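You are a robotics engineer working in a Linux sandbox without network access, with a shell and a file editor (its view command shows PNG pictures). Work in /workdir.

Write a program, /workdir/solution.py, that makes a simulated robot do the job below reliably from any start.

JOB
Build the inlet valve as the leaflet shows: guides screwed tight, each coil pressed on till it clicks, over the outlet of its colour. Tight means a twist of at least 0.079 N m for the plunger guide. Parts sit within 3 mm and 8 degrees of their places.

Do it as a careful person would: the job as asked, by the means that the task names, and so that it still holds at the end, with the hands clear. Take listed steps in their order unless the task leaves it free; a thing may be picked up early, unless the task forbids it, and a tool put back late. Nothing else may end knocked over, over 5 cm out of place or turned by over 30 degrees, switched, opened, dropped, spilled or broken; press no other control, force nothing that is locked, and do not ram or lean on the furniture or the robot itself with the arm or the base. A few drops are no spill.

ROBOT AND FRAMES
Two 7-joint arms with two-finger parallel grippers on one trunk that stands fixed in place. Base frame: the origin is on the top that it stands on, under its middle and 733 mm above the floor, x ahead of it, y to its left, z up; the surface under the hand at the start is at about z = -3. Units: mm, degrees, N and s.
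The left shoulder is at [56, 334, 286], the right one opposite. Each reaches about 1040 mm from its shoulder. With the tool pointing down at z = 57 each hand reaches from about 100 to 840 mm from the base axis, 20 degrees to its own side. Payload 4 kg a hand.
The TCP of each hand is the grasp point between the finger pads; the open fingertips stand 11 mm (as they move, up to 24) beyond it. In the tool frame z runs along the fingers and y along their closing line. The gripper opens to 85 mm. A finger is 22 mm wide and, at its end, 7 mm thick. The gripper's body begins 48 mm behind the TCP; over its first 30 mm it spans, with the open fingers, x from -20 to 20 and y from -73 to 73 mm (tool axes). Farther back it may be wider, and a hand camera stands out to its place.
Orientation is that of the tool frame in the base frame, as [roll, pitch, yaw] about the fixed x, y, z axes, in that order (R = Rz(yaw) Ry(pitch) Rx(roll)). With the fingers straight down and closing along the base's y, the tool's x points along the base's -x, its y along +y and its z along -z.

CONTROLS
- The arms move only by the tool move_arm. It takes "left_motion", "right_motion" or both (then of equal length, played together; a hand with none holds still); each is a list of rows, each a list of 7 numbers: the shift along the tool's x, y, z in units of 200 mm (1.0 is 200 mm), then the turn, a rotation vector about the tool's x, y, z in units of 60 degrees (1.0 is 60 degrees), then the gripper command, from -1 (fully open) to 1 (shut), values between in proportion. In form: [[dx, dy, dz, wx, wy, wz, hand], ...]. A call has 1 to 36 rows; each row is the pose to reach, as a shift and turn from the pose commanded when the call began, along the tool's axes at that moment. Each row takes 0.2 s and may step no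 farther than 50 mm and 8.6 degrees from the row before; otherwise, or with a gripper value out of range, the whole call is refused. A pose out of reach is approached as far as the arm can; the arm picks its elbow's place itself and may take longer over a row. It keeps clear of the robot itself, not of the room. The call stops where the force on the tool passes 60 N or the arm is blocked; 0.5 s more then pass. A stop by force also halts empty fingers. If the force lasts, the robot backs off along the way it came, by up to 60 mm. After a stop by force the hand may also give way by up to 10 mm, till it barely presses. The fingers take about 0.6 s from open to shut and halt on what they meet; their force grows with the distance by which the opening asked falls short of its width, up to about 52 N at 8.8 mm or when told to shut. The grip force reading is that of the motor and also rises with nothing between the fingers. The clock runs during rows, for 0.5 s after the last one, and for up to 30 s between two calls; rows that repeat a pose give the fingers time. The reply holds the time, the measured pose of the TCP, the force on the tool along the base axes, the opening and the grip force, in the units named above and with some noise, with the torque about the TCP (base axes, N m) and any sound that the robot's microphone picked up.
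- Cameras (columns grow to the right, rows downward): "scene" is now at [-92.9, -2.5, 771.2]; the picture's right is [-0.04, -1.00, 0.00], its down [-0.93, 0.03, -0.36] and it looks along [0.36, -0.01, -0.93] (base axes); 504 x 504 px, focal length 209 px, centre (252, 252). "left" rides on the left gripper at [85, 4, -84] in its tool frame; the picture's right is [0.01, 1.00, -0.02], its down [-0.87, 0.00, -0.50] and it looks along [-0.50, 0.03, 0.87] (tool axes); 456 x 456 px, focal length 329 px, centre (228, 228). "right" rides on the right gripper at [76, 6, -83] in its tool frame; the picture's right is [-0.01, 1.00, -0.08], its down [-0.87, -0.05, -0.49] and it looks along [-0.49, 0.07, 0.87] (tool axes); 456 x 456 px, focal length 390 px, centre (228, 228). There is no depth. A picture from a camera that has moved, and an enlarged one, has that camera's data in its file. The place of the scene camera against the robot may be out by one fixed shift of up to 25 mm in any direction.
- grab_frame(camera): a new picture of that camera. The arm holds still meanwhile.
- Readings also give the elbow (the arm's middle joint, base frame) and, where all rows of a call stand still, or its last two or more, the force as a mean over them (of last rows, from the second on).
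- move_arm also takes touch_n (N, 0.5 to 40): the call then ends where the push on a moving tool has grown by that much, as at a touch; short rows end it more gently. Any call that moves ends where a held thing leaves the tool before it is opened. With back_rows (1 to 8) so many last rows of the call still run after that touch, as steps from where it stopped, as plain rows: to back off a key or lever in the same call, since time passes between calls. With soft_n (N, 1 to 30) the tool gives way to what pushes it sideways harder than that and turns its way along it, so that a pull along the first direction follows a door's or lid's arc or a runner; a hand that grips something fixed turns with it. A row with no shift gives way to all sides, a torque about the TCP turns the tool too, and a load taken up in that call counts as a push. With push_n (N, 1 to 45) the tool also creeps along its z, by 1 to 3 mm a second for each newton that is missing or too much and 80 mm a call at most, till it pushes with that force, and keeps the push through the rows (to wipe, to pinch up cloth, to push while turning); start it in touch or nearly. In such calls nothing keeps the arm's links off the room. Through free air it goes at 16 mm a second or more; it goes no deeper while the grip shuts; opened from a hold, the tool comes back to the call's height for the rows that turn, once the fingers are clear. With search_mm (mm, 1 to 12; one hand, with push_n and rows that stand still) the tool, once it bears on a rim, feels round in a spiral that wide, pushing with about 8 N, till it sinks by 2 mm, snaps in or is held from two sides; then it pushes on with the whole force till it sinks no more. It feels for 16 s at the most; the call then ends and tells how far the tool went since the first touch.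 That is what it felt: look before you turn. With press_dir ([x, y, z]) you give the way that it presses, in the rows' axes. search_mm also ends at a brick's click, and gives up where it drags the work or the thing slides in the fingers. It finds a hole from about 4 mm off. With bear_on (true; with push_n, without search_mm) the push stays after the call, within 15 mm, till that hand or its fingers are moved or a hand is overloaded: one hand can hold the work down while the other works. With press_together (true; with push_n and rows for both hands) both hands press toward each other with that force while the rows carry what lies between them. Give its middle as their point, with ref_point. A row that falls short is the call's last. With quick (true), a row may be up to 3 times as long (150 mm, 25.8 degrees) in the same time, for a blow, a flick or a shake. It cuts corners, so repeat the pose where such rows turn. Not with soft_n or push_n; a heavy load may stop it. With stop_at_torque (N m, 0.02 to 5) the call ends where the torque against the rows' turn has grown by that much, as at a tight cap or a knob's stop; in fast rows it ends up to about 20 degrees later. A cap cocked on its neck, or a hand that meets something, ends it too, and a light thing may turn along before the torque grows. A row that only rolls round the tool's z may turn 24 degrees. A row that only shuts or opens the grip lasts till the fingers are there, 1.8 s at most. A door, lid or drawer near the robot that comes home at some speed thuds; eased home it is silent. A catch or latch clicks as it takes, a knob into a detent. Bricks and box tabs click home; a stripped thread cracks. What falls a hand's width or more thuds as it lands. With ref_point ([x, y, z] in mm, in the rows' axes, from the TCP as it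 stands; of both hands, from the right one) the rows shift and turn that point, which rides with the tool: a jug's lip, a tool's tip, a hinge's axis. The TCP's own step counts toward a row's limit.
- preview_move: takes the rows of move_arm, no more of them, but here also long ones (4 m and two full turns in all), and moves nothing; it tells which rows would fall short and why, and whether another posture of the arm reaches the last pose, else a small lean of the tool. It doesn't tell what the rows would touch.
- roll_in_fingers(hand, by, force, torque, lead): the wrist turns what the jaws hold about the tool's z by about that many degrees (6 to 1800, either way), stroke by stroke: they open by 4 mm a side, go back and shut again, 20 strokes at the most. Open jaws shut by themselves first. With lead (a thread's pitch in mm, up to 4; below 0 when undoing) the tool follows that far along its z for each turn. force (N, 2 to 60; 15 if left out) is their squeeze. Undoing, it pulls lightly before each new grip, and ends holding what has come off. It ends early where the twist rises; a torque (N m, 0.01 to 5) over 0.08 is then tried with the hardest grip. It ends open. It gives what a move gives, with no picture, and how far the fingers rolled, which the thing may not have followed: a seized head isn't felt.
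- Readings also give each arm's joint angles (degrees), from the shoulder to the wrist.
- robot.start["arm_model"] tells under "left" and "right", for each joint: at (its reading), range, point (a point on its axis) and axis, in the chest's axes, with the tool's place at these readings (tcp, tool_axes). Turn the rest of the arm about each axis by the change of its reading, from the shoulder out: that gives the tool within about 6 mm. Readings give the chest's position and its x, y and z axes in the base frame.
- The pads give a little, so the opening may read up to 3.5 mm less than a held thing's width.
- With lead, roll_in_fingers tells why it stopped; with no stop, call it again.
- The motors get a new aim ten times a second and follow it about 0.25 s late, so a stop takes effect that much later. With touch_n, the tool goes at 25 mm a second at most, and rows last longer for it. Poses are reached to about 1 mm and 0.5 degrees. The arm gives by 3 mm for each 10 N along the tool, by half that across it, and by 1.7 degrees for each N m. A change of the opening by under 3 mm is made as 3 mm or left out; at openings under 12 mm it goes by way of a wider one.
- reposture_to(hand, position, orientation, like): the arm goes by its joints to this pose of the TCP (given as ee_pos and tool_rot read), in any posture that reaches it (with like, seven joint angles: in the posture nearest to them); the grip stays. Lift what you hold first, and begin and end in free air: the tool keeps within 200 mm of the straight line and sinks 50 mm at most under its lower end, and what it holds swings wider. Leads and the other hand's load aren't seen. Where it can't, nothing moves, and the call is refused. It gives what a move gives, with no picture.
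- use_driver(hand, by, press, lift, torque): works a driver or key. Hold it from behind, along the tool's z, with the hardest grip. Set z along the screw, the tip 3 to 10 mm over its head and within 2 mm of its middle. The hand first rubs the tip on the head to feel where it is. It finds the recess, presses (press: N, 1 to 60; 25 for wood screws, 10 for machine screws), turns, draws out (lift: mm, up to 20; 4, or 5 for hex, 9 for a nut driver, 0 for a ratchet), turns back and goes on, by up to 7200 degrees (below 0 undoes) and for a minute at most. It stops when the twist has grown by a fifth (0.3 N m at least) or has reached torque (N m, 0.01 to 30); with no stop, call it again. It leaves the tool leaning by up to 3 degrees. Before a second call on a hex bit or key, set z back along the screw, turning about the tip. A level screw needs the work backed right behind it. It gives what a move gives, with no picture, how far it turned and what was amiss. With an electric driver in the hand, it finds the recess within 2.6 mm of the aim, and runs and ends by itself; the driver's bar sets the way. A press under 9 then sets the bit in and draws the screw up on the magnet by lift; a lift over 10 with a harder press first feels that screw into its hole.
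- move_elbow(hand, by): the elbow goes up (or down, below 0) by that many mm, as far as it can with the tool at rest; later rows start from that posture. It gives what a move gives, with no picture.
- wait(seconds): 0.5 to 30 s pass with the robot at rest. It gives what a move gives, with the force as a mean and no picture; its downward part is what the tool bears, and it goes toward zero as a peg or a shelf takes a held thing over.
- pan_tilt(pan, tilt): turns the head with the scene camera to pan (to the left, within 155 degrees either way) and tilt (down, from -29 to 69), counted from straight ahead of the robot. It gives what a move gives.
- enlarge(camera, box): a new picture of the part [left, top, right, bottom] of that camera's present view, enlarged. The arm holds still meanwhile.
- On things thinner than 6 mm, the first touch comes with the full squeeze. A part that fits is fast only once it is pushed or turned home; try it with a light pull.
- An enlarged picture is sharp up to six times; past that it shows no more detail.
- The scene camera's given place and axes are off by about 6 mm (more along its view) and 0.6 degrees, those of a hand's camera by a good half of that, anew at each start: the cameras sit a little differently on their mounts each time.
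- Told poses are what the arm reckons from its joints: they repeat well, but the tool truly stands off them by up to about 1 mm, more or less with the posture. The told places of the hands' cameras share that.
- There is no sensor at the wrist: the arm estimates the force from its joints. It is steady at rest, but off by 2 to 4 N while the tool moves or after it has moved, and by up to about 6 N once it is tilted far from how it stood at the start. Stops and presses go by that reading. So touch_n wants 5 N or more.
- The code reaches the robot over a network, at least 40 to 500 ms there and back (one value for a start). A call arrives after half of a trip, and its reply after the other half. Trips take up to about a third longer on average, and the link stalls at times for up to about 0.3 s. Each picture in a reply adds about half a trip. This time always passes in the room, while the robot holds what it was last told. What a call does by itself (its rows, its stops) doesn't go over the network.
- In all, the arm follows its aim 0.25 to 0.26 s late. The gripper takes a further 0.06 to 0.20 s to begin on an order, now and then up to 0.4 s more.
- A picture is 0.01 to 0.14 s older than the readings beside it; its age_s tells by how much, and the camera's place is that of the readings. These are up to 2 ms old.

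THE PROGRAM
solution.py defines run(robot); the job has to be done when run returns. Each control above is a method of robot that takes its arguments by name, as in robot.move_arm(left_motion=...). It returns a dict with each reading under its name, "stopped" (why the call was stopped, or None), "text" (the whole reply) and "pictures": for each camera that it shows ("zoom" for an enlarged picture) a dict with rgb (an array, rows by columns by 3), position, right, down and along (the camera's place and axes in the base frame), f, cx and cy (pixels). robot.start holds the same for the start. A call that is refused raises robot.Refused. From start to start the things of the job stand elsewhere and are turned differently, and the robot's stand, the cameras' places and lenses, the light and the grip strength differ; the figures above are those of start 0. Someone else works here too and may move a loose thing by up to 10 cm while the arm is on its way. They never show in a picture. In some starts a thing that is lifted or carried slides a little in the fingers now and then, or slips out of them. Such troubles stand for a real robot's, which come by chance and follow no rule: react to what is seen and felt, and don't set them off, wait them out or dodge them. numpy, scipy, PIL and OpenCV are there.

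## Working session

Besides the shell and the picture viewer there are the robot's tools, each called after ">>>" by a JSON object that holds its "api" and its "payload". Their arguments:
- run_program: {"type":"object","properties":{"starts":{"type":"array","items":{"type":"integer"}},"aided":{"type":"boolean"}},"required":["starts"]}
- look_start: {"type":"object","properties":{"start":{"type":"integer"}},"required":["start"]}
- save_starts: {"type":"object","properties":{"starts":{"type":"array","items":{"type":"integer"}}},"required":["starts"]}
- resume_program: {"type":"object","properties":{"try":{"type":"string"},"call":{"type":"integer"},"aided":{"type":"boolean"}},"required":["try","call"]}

Start 0 reads:
time_s: 0.0
left_ee_pos: [396.7, 232.8, 324.6]
left_tool_rot: [-180.0, 0.0, -180.0]
left_wrist_force: [0.0, 0.0, 0.0]
left_ft_torque: [0.0, 0.0, 0.0]
left_opening: 85.2
left_grip_force: 0.1
left_joint angles: [-41.7, 20.1, -77.3, 95.3, 19.8, 80.6, 141.8]
left_elbow: [156.9, 430.0, 683.0]
right_ee_pos: [437.5, -141.7, 328.9]
right_tool_rot: [-180.0, 0.0, 180.0]
right_wrist_force: [0.0, 0.0, 0.0]
right_ft_torque: [0.0, 0.0, 0.0]
right_opening: 85.2
right_grip_force: 0.2
right_joint angles: [-1.0, 19.6, -39.0, 83.2, 12.3, 81.5, 141.8]
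right_elbow: [196.9, -339.0, 683.9]
chest position: [-0.1, -0.1, 285.9]
chest axes: [[1.0, -0.0001, 0.0], [0.0001, 1.0, 0.0], [0.0, 0.0, 1.0]]
head pan, tilt: [-2.1, 68.8]
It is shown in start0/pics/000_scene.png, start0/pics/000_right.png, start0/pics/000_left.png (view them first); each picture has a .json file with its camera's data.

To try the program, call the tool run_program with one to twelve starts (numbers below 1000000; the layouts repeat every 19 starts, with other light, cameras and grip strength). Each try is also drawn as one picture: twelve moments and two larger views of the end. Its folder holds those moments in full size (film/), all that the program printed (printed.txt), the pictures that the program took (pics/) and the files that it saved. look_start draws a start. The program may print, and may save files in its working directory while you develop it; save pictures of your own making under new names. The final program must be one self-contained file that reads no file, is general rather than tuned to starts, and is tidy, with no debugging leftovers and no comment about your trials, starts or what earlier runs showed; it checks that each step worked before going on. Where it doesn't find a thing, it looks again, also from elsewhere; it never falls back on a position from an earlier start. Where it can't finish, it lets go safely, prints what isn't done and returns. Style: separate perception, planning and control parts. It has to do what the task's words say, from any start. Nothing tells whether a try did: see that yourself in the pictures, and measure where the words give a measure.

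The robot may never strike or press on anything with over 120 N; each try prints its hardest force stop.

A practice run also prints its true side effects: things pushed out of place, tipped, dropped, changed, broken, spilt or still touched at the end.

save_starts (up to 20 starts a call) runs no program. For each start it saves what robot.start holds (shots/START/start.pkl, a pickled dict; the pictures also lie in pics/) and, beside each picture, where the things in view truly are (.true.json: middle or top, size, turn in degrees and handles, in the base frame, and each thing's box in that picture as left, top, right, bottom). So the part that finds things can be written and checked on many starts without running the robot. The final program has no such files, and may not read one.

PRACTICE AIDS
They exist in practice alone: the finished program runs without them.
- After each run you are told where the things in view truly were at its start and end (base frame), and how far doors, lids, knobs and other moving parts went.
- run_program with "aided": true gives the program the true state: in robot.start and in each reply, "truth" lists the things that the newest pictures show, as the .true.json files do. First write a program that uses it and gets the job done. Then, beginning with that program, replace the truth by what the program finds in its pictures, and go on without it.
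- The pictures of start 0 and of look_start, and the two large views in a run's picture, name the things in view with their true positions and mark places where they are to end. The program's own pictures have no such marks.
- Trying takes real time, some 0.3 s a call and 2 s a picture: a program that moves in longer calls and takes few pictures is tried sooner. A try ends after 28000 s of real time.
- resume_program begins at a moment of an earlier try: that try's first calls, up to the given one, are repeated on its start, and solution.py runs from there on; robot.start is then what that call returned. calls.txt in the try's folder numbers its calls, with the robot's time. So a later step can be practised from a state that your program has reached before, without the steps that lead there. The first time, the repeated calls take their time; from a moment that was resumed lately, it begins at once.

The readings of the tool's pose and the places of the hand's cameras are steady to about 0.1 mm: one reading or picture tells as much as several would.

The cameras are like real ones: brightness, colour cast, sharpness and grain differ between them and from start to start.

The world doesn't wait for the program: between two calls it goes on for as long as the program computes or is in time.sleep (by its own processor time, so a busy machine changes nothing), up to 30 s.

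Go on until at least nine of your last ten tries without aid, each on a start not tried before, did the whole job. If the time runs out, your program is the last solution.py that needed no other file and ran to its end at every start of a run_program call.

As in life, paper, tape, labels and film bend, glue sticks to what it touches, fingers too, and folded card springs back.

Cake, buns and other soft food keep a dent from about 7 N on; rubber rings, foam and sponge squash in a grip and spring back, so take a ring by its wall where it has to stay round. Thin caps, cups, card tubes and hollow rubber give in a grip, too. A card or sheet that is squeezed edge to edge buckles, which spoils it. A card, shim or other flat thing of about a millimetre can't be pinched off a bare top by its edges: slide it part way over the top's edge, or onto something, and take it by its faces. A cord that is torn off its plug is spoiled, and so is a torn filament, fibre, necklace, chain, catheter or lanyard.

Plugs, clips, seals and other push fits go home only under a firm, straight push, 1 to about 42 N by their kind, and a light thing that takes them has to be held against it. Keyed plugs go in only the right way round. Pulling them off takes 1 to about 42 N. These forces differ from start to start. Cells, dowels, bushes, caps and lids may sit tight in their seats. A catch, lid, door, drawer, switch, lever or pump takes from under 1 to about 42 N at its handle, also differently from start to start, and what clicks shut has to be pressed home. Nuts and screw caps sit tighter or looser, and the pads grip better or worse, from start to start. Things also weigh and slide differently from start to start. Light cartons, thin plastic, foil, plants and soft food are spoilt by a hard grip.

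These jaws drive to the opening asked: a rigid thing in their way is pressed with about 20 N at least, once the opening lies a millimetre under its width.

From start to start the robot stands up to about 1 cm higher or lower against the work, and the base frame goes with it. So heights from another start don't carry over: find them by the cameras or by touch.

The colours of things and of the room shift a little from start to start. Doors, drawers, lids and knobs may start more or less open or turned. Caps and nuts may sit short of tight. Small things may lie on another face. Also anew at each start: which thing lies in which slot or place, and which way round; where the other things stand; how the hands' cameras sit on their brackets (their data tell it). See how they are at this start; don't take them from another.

```bash
cd /workdir; ls -laR . | head -60; cat start0/pics/*.json; nproc; free -g; python3 -V
```

```text
.:
total 16
drwxr-xr-x  4 agent agent 4096 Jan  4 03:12 .
drwxr-xr-x 22 root  root  4096 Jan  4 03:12 ..
drwxr-xr-x  2 agent agent 4096 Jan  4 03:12 pics
drwxr-xr-x  3 agent agent 4096 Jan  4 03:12 start0

./pics:
total 8
drwxr-xr-x 2 agent agent 4096 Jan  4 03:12 .
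drwxr-xr-x 4 agent agent 4096 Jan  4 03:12 ..

./start0:
total 12
drwxr-xr-x 3 agent agent 4096 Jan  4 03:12 .
drwxr-xr-x 4 agent agent 4096 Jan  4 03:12 ..
drwxr-xr-x 2 agent agent 4096 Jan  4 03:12 pics

./start0/pics:
total 904
drwxr-xr-x 2 agent agent   4096 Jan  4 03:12 .
drwxr-xr-x 3 agent agent   4096 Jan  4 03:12 ..
-rw-r--r-- 1 agent agent    196 Jan  1  1970 000_left.json
-rw-r--r-- 1 agent agent 277871 Jan  1  1970 000_left.png
-rw-r--r-- 1 agent agent    196 Jan  1  1970 000_right.json
-rw-r--r-- 1 agent agent 275669 Jan  1  1970 000_right.png
-rw-r--r-- 1 agent agent    194 Jan  1  1970 000_scene.json
-rw-r--r-- 1 agent agent 347103 Jan  1  1970 000_scene.png
{"position": [312.5, 238.4, 408.7], "right": [-0.0127, 0.9997, 0.0225], "down": [0.8677, -0.0002, 0.4971], "along": [0.4969, 0.0258, -0.8674], "f": 329.3, "cx": 228.0, "cy": 228.0, "age_s": 0.033}{"position": [360.2, -136.4, 411.8], "right": [0.0131, 0.9965, 0.0826], "down": [0.8705, -0.0521, 0.4893], "along": [0.4919, 0.0655, -0.8682], "f": 390.4, "cx": 228.0, "cy": 228.0, "age_s": 0.046}{"position": [-92.9, -2.5, 771.2], "right": [-0.0374, -0.9993, 0.0], "down": [-0.9314, 0.0349, -0.3624], "along": [0.3621, -0.0136, -0.932], "f": 208.7, "cx": 252.0, "cy": 252.0, "age_s": 0.041}2
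               total        used        free      shared  buff/cache   available
Mem:               3           0           3           0           0           3
Swap:              0           0           0
Python 3.13.15
```

View /workdir/start0/pics/000_scene.png

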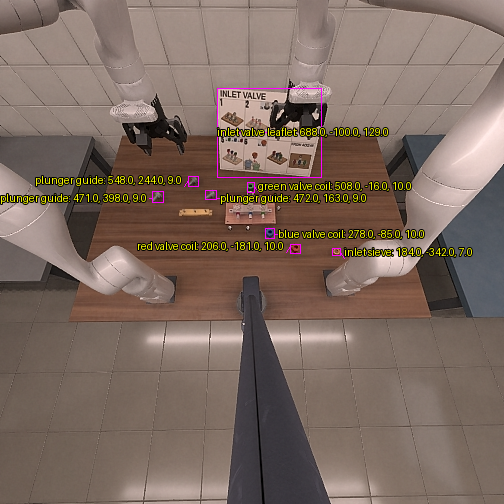

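View /workdir/start0/pics/000_right.png

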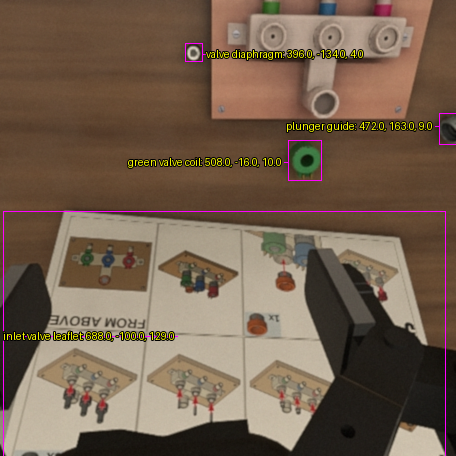

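View /workdir/start0/pics/000_left.png

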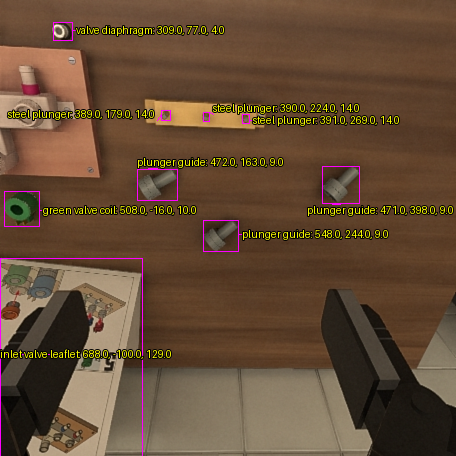

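>>> {"api": "save_starts", "payload": {"starts": [0,1,2,3,4,5,6,7,8,9,10,11,12,13,14,15,16,17,18]}}

```text
shots/0: start.pkl, pics/000_scene.true.json, pics/000_right.true.json, pics/000_left.true.json
shots/1: start.pkl, pics/000_scene.true.json, pics/000_right.true.json, pics/000_left.true.json
shots/2: start.pkl, pics/000_scene.true.json, pics/000_right.true.json, pics/000_left.true.json
shots/3: start.pkl, pics/000_scene.true.json, pics/000_right.true.json, pics/000_left.true.json
shots/4: start.pkl, pics/000_scene.true.json, pics/000_right.true.json, pics/000_left.true.json
shots/5: start.pkl, pics/000_scene.true.json, pics/000_right.true.json, pics/000_left.true.json
shots/6: start.pkl, pics/000_scene.true.json, pics/000_right.true.json, pics/000_left.true.json
shots/7: start.pkl, pics/000_scene.true.json, pics/000_right.true.json, pics/000_left.true.json
shots/8: start.pkl, pics/000_scene.true.json, pics/000_right.true.json, pics/000_left.true.json
shots/9: start.pkl, pics/000_scene.true.json, pics/000_right.true.json, pics/000_left.true.json
shots/10: start.pkl, pics/000_scene.true.json, pics/000_right.true.json, pics/000_left.true.json
shots/11: start.pkl, pics/000_scene.true.json, pics/000_right.true.json, pics/000_left.true.json
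shots/12: start.pkl, pics/000_scene.true.json, pics/000_right.true.json, pics/000_left.true.json
shots/13: start.pkl, pics/000_scene.true.json, pics/000_right.true.json, pics/000_left.true.json
shots/14: start.pkl, pics/000_scene.true.json, pics/000_right.true.json, pics/000_left.true.json
shots/15: start.pkl, pics/000_scene.true.json, pics/000_right.true.json, pics/000_left.true.json
shots/16: start.pkl, pics/000_scene.true.json, pics/000_right.true.json, pics/000_left.true.json
shots/17: start.pkl, pics/000_scene.true.json, pics/000_right.true.json, pics/000_left.true.json
shots/18: start.pkl, pics/000_scene.true.json, pics/000_right.true.json, pics/000_left.true.json
```

>>> {"api": "look_start", "payload": {"start": 1}}

```text
time_s: 0.0
left_ee_pos: [448.3, 102.9, 294.9]
left_tool_rot: [180.0, 0.0, 179.9]
left_wrist_force: [0.0, 0.0, 0.0]
left_ft_torque: [0.0, 0.0, 0.0]
left_opening: 85.2
left_grip_force: 0.1
left_joint angles: [8.1, 23.7, -33.2, 83.0, 13.0, 77.2, 138.1]
left_elbow: [225.1, 312.9, 673.0]
right_ee_pos: [410.9, -207.0, 351.3]
right_tool_rot: [180.0, 0.2, 179.9]
right_wrist_force: [0.0, 0.0, 0.0]
right_ft_torque: [0.0, 0.0, 0.0]
right_opening: 85.2
right_grip_force: 0.0
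right_joint angles: [-30.3, 18.4, -67.3, 88.0, 17.1, 84.8, 142.5]
right_elbow: [165.0, -402.0, 687.2]
chest position: [-0.1, 0.2, 285.7]
chest axes: [[1.0, 0.0, 0.0], [0.0, 1.0, 0.0], [0.0, 0.0, 1.0]]
head pan, tilt: [-14.9, 68.8]
pictures: runs/002_start1/pics/000_scene.png, runs/002_start1/pics/000_right.png, runs/002_start1/pics/000_left.png
```

```bash
cd /workdir; python3 -c "
import pickle,json
s=pickle.load(open('shots/0/start.pkl','rb'))
for k,v in s.items():
    if k=='pictures':
        for c,p in v.items(): print(c,{a:(b if a!='rgb' else b.shape) for a,b in p.items()})
    else: print(k,repr(v))
"; cat shots/0/pics/*.true.json; ls shots/0/pics; pip list 2>/dev/null
```

```text
stopped None
text 'time_s: 0.0\nleft_ee_pos: [396.7, 232.8, 324.6]\nleft_tool_rot: [-180.0, 0.0, -180.0]\nleft_wrist_force: [0.0, 0.0, 0.0]\nleft_ft_torque: [0.0, 0.0, 0.0]\nleft_opening: 85.2\nleft_grip_force: 0.1\nleft_joint angles: [-41.7, 20.1, -77.3, 95.3, 19.8, 80.6, 141.8]\nleft_elbow: [156.9, 430.0, 683.0]\nright_ee_pos: [437.5, -141.7, 328.9]\nright_tool_rot: [-180.0, 0.0, 180.0]\nright_wrist_force: [0.0, 0.0, 0.0]\nright_ft_torque: [0.0, 0.0, 0.0]\nright_opening: 85.2\nright_grip_force: 0.2\nright_joint angles: [-1.0, 19.6, -39.0, 83.2, 12.3, 81.5, 141.8]\nright_elbow: [196.9, -339.0, 683.9]\nchest position: [-0.1, -0.1, 285.9]\nchest axes: [[1.0, -0.0001, 0.0], [0.0001, 1.0, 0.0], [0.0, 0.0, 1.0]]\nhead pan, tilt: [-2.1, 68.8]'
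time_s 0.0
left_ee_pos [396.7, 232.8, 324.6]
left_tool_rot [-180.0, 0.0, -180.0]
left_wrist_force [0.0, 0.0, 0.0]
left_ft_torque [0.0, 0.0, 0.0]
left_opening 85.2
left_grip_force 0.1
left_joint angles [-41.7, 20.1, -77.3, 95.3, 19.8, 80.6, 141.8]
left_elbow [156.9, 430.0, 683.0]
right_ee_pos [437.5, -141.7, 328.9]
right_tool_rot [-180.0, 0.0, 180.0]
right_wrist_force [0.0, 0.0, 0.0]
right_ft_torque [0.0, 0.0, 0.0]
right_opening 85.2
right_grip_force 0.2
right_joint angles [-1.0, 19.6, -39.0, 83.2, 12.3, 81.5, 141.8]
right_elbow [196.9, -339.0, 683.9]
chest position [-0.1, -0.1, 285.9]
chest axes [[1.0, -0.0001, 0.0], [0.0001, 1.0, 0.0], [0.0, 0.0, 1.0]]
head pan, tilt [-2.1, 68.8]
scene {'position': array([-92.9,  -2.5, 771.2]), 'right': array([-0.0374, -0.9993,  0.    ]), 'down': array([-0.9314,  0.0349, -0.3624]), 'along': array([ 0.3621, -0.0136, -0.932 ]), 'f': 208.7, 'cx': 252.0, 'cy': 252.0, 'age_s': 0.041, 'rgb': (504, 504, 3)}
right {'position': array([ 360.2, -136.4,  411.8]), 'right': array([0.0131, 0.9965, 0.0826]), 'down': array([ 0.8705, -0.0521,  0.4893]), 'along': array([ 0.4919,  0.0655, -0.8682]), 'f': 390.4, 'cx': 228.0, 'cy': 228.0, 'age_s': 0.046, 'rgb': (456, 456, 3)}
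left {'position': array([312.5, 238.4, 408.7]), 'right': array([-0.0127,  0.9997,  0.0225]), 'down': array([ 8.677e-01, -2.000e-04,  4.971e-01]), 'along': array([ 0.4969,  0.0258, -0.8674]), 'f': 329.3, 'cx': 228.0, 'cy': 228.0, 'age_s': 0.033, 'rgb': (456, 456, 3)}
arm_model {'left': {'at': [-41.71, 20.07, -77.33, 95.35, 19.82, 80.64, 141.77], 'range': [[-175.0, 175.0], [-126.0, 126.0], [-175.0, 175.0], [2.0, 145.0], [-175.0, 175.0], [-117.0, 117.0], [-175.0, 175.0]], 'point': [[60.0, 330.0, -128.3], [56.4, 334.0, 0.0], [106.1, 386.8, 197.6], [156.6, 429.9, 397.4], [314.8, 297.8, 365.6], [396.8, 233.1, 348.4], [396.7, 232.9, 181.0]], 'axis': [[0.0, 0.0, -1.0], [-0.6653, 0.7466, 0.0], [0.2562, 0.2283, 0.9393], [0.5383, 0.7734, -0.3348], [0.7755, -0.6101, -0.1625], [0.6183, 0.786, -0.0003], [-0.0001, -0.0003, -1.0]], 'slides': [False, False, False, False, False, False, False], 'tcp': [396.7, 232.8, 38.9], 'tool_axes': [[-1.0, -0.0008, 0.0001], [-0.0008, 1.0, -0.0003], [-0.0001, -0.0003, -1.0]]}, 'right': {'at': [-0.97, 19.6, -39.0, 83.24, 12.32, 81.52, 141.75], 'range': [[-175.0, 175.0], [-126.0, 126.0], [-175.0, 175.0], [2.0, 145.0], [-175.0, 175.0], [-117.0, 117.0], [-175.0, 175.0]], 'point': [[60.0, -330.0, -128.3], [59.9, -335.4, 0.0], [130.4, -342.9, 198.2], [197.2, -339.1, 397.8], [355.5, -206.6, 368.3], [437.7, -141.6, 352.6], [437.5, -141.5, 185.1]], 'axis': [[0.0, 0.0, 1.0], [0.0169, 0.9999, 0.0], [-0.3354, 0.0057, -0.9421], [-0.5796, 0.7871, 0.2111], [-0.777, -0.6119, 0.148], [-0.6187, 0.7856, 0.0], [0.0005, 0.0004, 1.0]], 'slides': [False, False, False, False, False, False, False], 'tcp': [437.4, -141.6, 43.1], 'tool_axes': [[-1.0, 0.0005, 0.0005], [0.0005, 1.0, -0.0004], [-0.0005, -0.0004, -1.0]]}}
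{"time_s": 0.0, "things": [{"name": "steel plunger", "centre": [391.0, 269.0, 14.0], "size": [6.0, 6.0, 26.0], "yaw": -92.0, "tilt": 0, "foot_top_z": [1.0, 27.0], "box": [242, 114, 249, 123]}, {"name": "valve diaphragm", "centre": [309.0, 77.0, 4.0], "size": [16.0, 16.0, 14.0], "yaw": 160.0, "tilt": 0, "foot_top_z": [-3.0, 11.0], "box": [53, 22, 72, 40]}, {"name": "steel plunger", "centre": [390.0, 224.0, 14.0], "size": [6.0, 6.0, 26.0], "yaw": -92.0, "tilt": 0, "foot_top_z": [1.0, 27.0], "box": [203, 112, 209, 121]}, {"name": "valve diaphragm", "centre": [396.0, -134.0, 4.0], "size": [16.0, 16.0, 14.0], "yaw": 44.0, "tilt": 0, "foot_top_z": [-3.0, 11.0]}, {"name": "steel plunger", "centre": [389.0, 179.0, 14.0], "size": [6.0, 6.0, 26.0], "yaw": -92.0, "tilt": 0, "foot_top_z": [1.0, 27.0], "box": [161, 110, 170, 120]}, {"name": "inlet sieve", "centre": [184.0, -342.0, 7.0], "size": [24.0, 24.0, 20.0], "yaw": -42.0, "tilt": 0, "foot_top_z": [-3.0, 17.0]}, {"name": "plunger guide", "centre": [472.0, 163.0, 9.0], "size": [27.0, 27.0, 46.0], "yaw": 116.0, "tilt": 103, "foot_top_z": [-10.0, 27.0], "box": [137, 169, 177, 200]}, {"name": "red valve coil", "centre": [206.0, -181.0, 10.0], "size": [30.0, 36.0, 26.0], "yaw": -19.0, "tilt": 0, "foot_top_z": [-3.0, 23.0]}, {"name": "plunger guide", "centre": [471.0, 398.0, 9.0], "size": [27.0, 27.0, 46.0], "yaw": 136.0, "tilt": 103, "foot_top_z": [-10.0, 27.0], "box": [322, 166, 359, 203]}, {"name": "blue valve coil", "centre": [278.0, -85.0, 10.0], "size": [30.0, 36.0, 26.0], "yaw": -53.0, "tilt": 0, "foot_top_z": [-3.0, 23.0]}, {"name": "plunger guide", "centre": [548.0, 244.0, 9.0], "size": [27.0, 27.0, 46.0], "yaw": 128.0, "tilt": 103, "foot_top_z": [-10.0, 27.0], "box": [203, 220, 238, 251]}, {"name": "green valve coil", "centre":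 [508.0, -16.0, 10.0], "size": [30.0, 36.0, 26.0], "yaw": -87.0, "tilt": 0, "foot_top_z": [-3.0, 23.0], "box": [4, 191, 39, 226]}, {"name": "inlet valve leaflet", "centre": [688.0, -100.0, 129.0], "size": [420.0, 193.0, 265.0], "yaw": -98.0, "tilt": 0, "foot_top_z": [-3.0, 262.0], "box": [0, 258, 142, 456]}]}{"time_s": 0.0, "things": [{"name": "steel plunger", "centre": [391.0, 269.0, 14.0], "size": [6.0, 6.0, 26.0], "yaw": -92.0, "tilt": 0, "foot_top_z": [1.0, 27.0]}, {"name": "valve diaphragm", "centre": [309.0, 77.0, 4.0], "size": [16.0, 16.0, 14.0], "yaw": 160.0, "tilt": 0, "foot_top_z": [-3.0, 11.0]}, {"name": "steel plunger", "centre": [390.0, 224.0, 14.0], "size": [6.0, 6.0, 26.0], "yaw": -92.0, "tilt": 0, "foot_top_z": [1.0, 27.0]}, {"name": "valve diaphragm", "centre": [396.0, -134.0, 4.0], "size": [16.0, 16.0, 14.0], "yaw": 44.0, "tilt": 0, "foot_top_z": [-3.0, 11.0], "box": [185, 43, 202, 61]}, {"name": "steel plunger", "centre": [389.0, 179.0, 14.0], "size": [6.0, 6.0, 26.0], "yaw": -92.0, "tilt": 0, "foot_top_z": [1.0, 27.0]}, {"name": "inlet sieve", "centre": [184.0, -342.0, 7.0], "size": [24.0, 24.0, 20.0], "yaw": -42.0, "tilt": 0, "foot_top_z": [-3.0, 17.0]}, {"name": "plunger guide", "centre": [472.0, 163.0, 9.0], "size": [27.0, 27.0, 46.0], "yaw": 116.0, "tilt": 103, "foot_top_z": [-10.0, 27.0], "box": [439, 113, 456, 144]}, {"name": "red valve coil", "centre": [206.0, -181.0, 10.0], "size": [30.0, 36.0, 26.0], "yaw": -19.0, "tilt": 0, "foot_top_z": [-3.0, 23.0]}, {"name": "plunger guide", "centre": [471.0, 398.0, 9.0], "size": [27.0, 27.0, 46.0], "yaw": 136.0, "tilt": 103, "foot_top_z": [-10.0, 27.0]}, {"name": "blue valve coil", "centre": [278.0, -85.0, 10.0], "size": [30.0, 36.0, 26.0], "yaw": -53.0, "tilt": 0, "foot_top_z": [-3.0, 23.0]}, {"name": "plunger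 guide", "centre": [548.0, 244.0, 9.0], "size": [27.0, 27.0, 46.0], "yaw": 128.0, "tilt": 103, "foot_top_z": [-10.0, 27.0]}, {"name": "green valve coil", "centre": [508.0, -16.0, 10.0], "size": [30.0, 36.0, 26.0], "yaw": -87.0, "tilt": 0, "foot_top_z": [-3.0, 23.0], "box": [288, 140, 321, 180]}, {"name": "inlet valve leaflet", "centre": [688.0, -100.0, 129.0], "size": [420.0, 193.0, 265.0], "yaw": -98.0, "tilt": 0, "foot_top_z": [-3.0, 262.0], "box": [3, 211, 445, 456]}]}{"time_s": 0.0, "things": [{"name": "steel plunger", "centre": [391.0, 269.0, 14.0], "size": [6.0, 6.0, 26.0], "yaw": -92.0, "tilt": 0, "foot_top_z": [1.0, 27.0]}, {"name": "valve diaphragm", "centre": [309.0, 77.0, 4.0], "size": [16.0, 16.0, 14.0], "yaw": 160.0, "tilt": 0, "foot_top_z": [-3.0, 11.0]}, {"name": "steel plunger", "centre": [390.0, 224.0, 14.0], "size": [6.0, 6.0, 26.0], "yaw": -92.0, "tilt": 0, "foot_top_z": [1.0, 27.0]}, {"name": "valve diaphragm", "centre": [396.0, -134.0, 4.0], "size": [16.0, 16.0, 14.0], "yaw": 44.0, "tilt": 0, "foot_top_z": [-3.0, 11.0]}, {"name": "steel plunger", "centre": [389.0, 179.0, 14.0], "size": [6.0, 6.0, 26.0], "yaw": -92.0, "tilt": 0, "foot_top_z": [1.0, 27.0]}, {"name": "inlet sieve", "centre": [184.0, -342.0, 7.0], "size": [24.0, 24.0, 20.0], "yaw": -42.0, "tilt": 0, "foot_top_z": [-3.0, 17.0], "box": [332, 248, 340, 255]}, {"name": "plunger guide", "centre": [472.0, 163.0, 9.0], "size": [27.0, 27.0, 46.0], "yaw": 116.0, "tilt": 103, "foot_top_z": [-10.0, 27.0], "box": [205, 190, 216, 199]}, {"name": "red valve coil", "centre": [206.0, -181.0, 10.0], "size": [30.0, 36.0, 26.0], "yaw": -19.0, "tilt": 0, "foot_top_z": [-3.0, 23.0], "box": [290, 244, 300, 253]}, {"name": "plunger guide", "centre": [471.0, 398.0, 9.0], "size": [27.0, 27.0, 46.0], "yaw": 136.0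, "tilt": 103, "foot_top_z": [-10.0, 27.0], "box": [152, 191, 163, 202]}, {"name": "blue valve coil", "centre": [278.0, -85.0, 10.0], "size": [30.0, 36.0, 26.0], "yaw": -53.0, "tilt": 0, "foot_top_z": [-3.0, 23.0], "box": [265, 228, 274, 238]}, {"name": "plunger guide", "centre": [548.0, 244.0, 9.0], "size": [27.0, 27.0, 46.0], "yaw": 128.0, "tilt": 103, "foot_top_z": [-10.0, 27.0], "box": [188, 176, 198, 186]}, {"name": "green valve coil", "centre": [508.0, -16.0, 10.0], "size": [30.0, 36.0, 26.0], "yaw": -87.0, "tilt": 0, "foot_top_z": [-3.0, 23.0], "box": [247, 182, 254, 192]}, {"name": "inlet valve leaflet", "centre": [688.0, -100.0, 129.0], "size": [420.0, 193.0, 265.0], "yaw": -98.0, "tilt": 0, "foot_top_z": [-3.0, 262.0], "box": [217, 88, 321, 177]}]}000_left.json
000_left.png
000_left.true.json
000_right.json
000_right.png
000_right.true.json
000_scene.json
000_scene.png
000_scene.true.json
```

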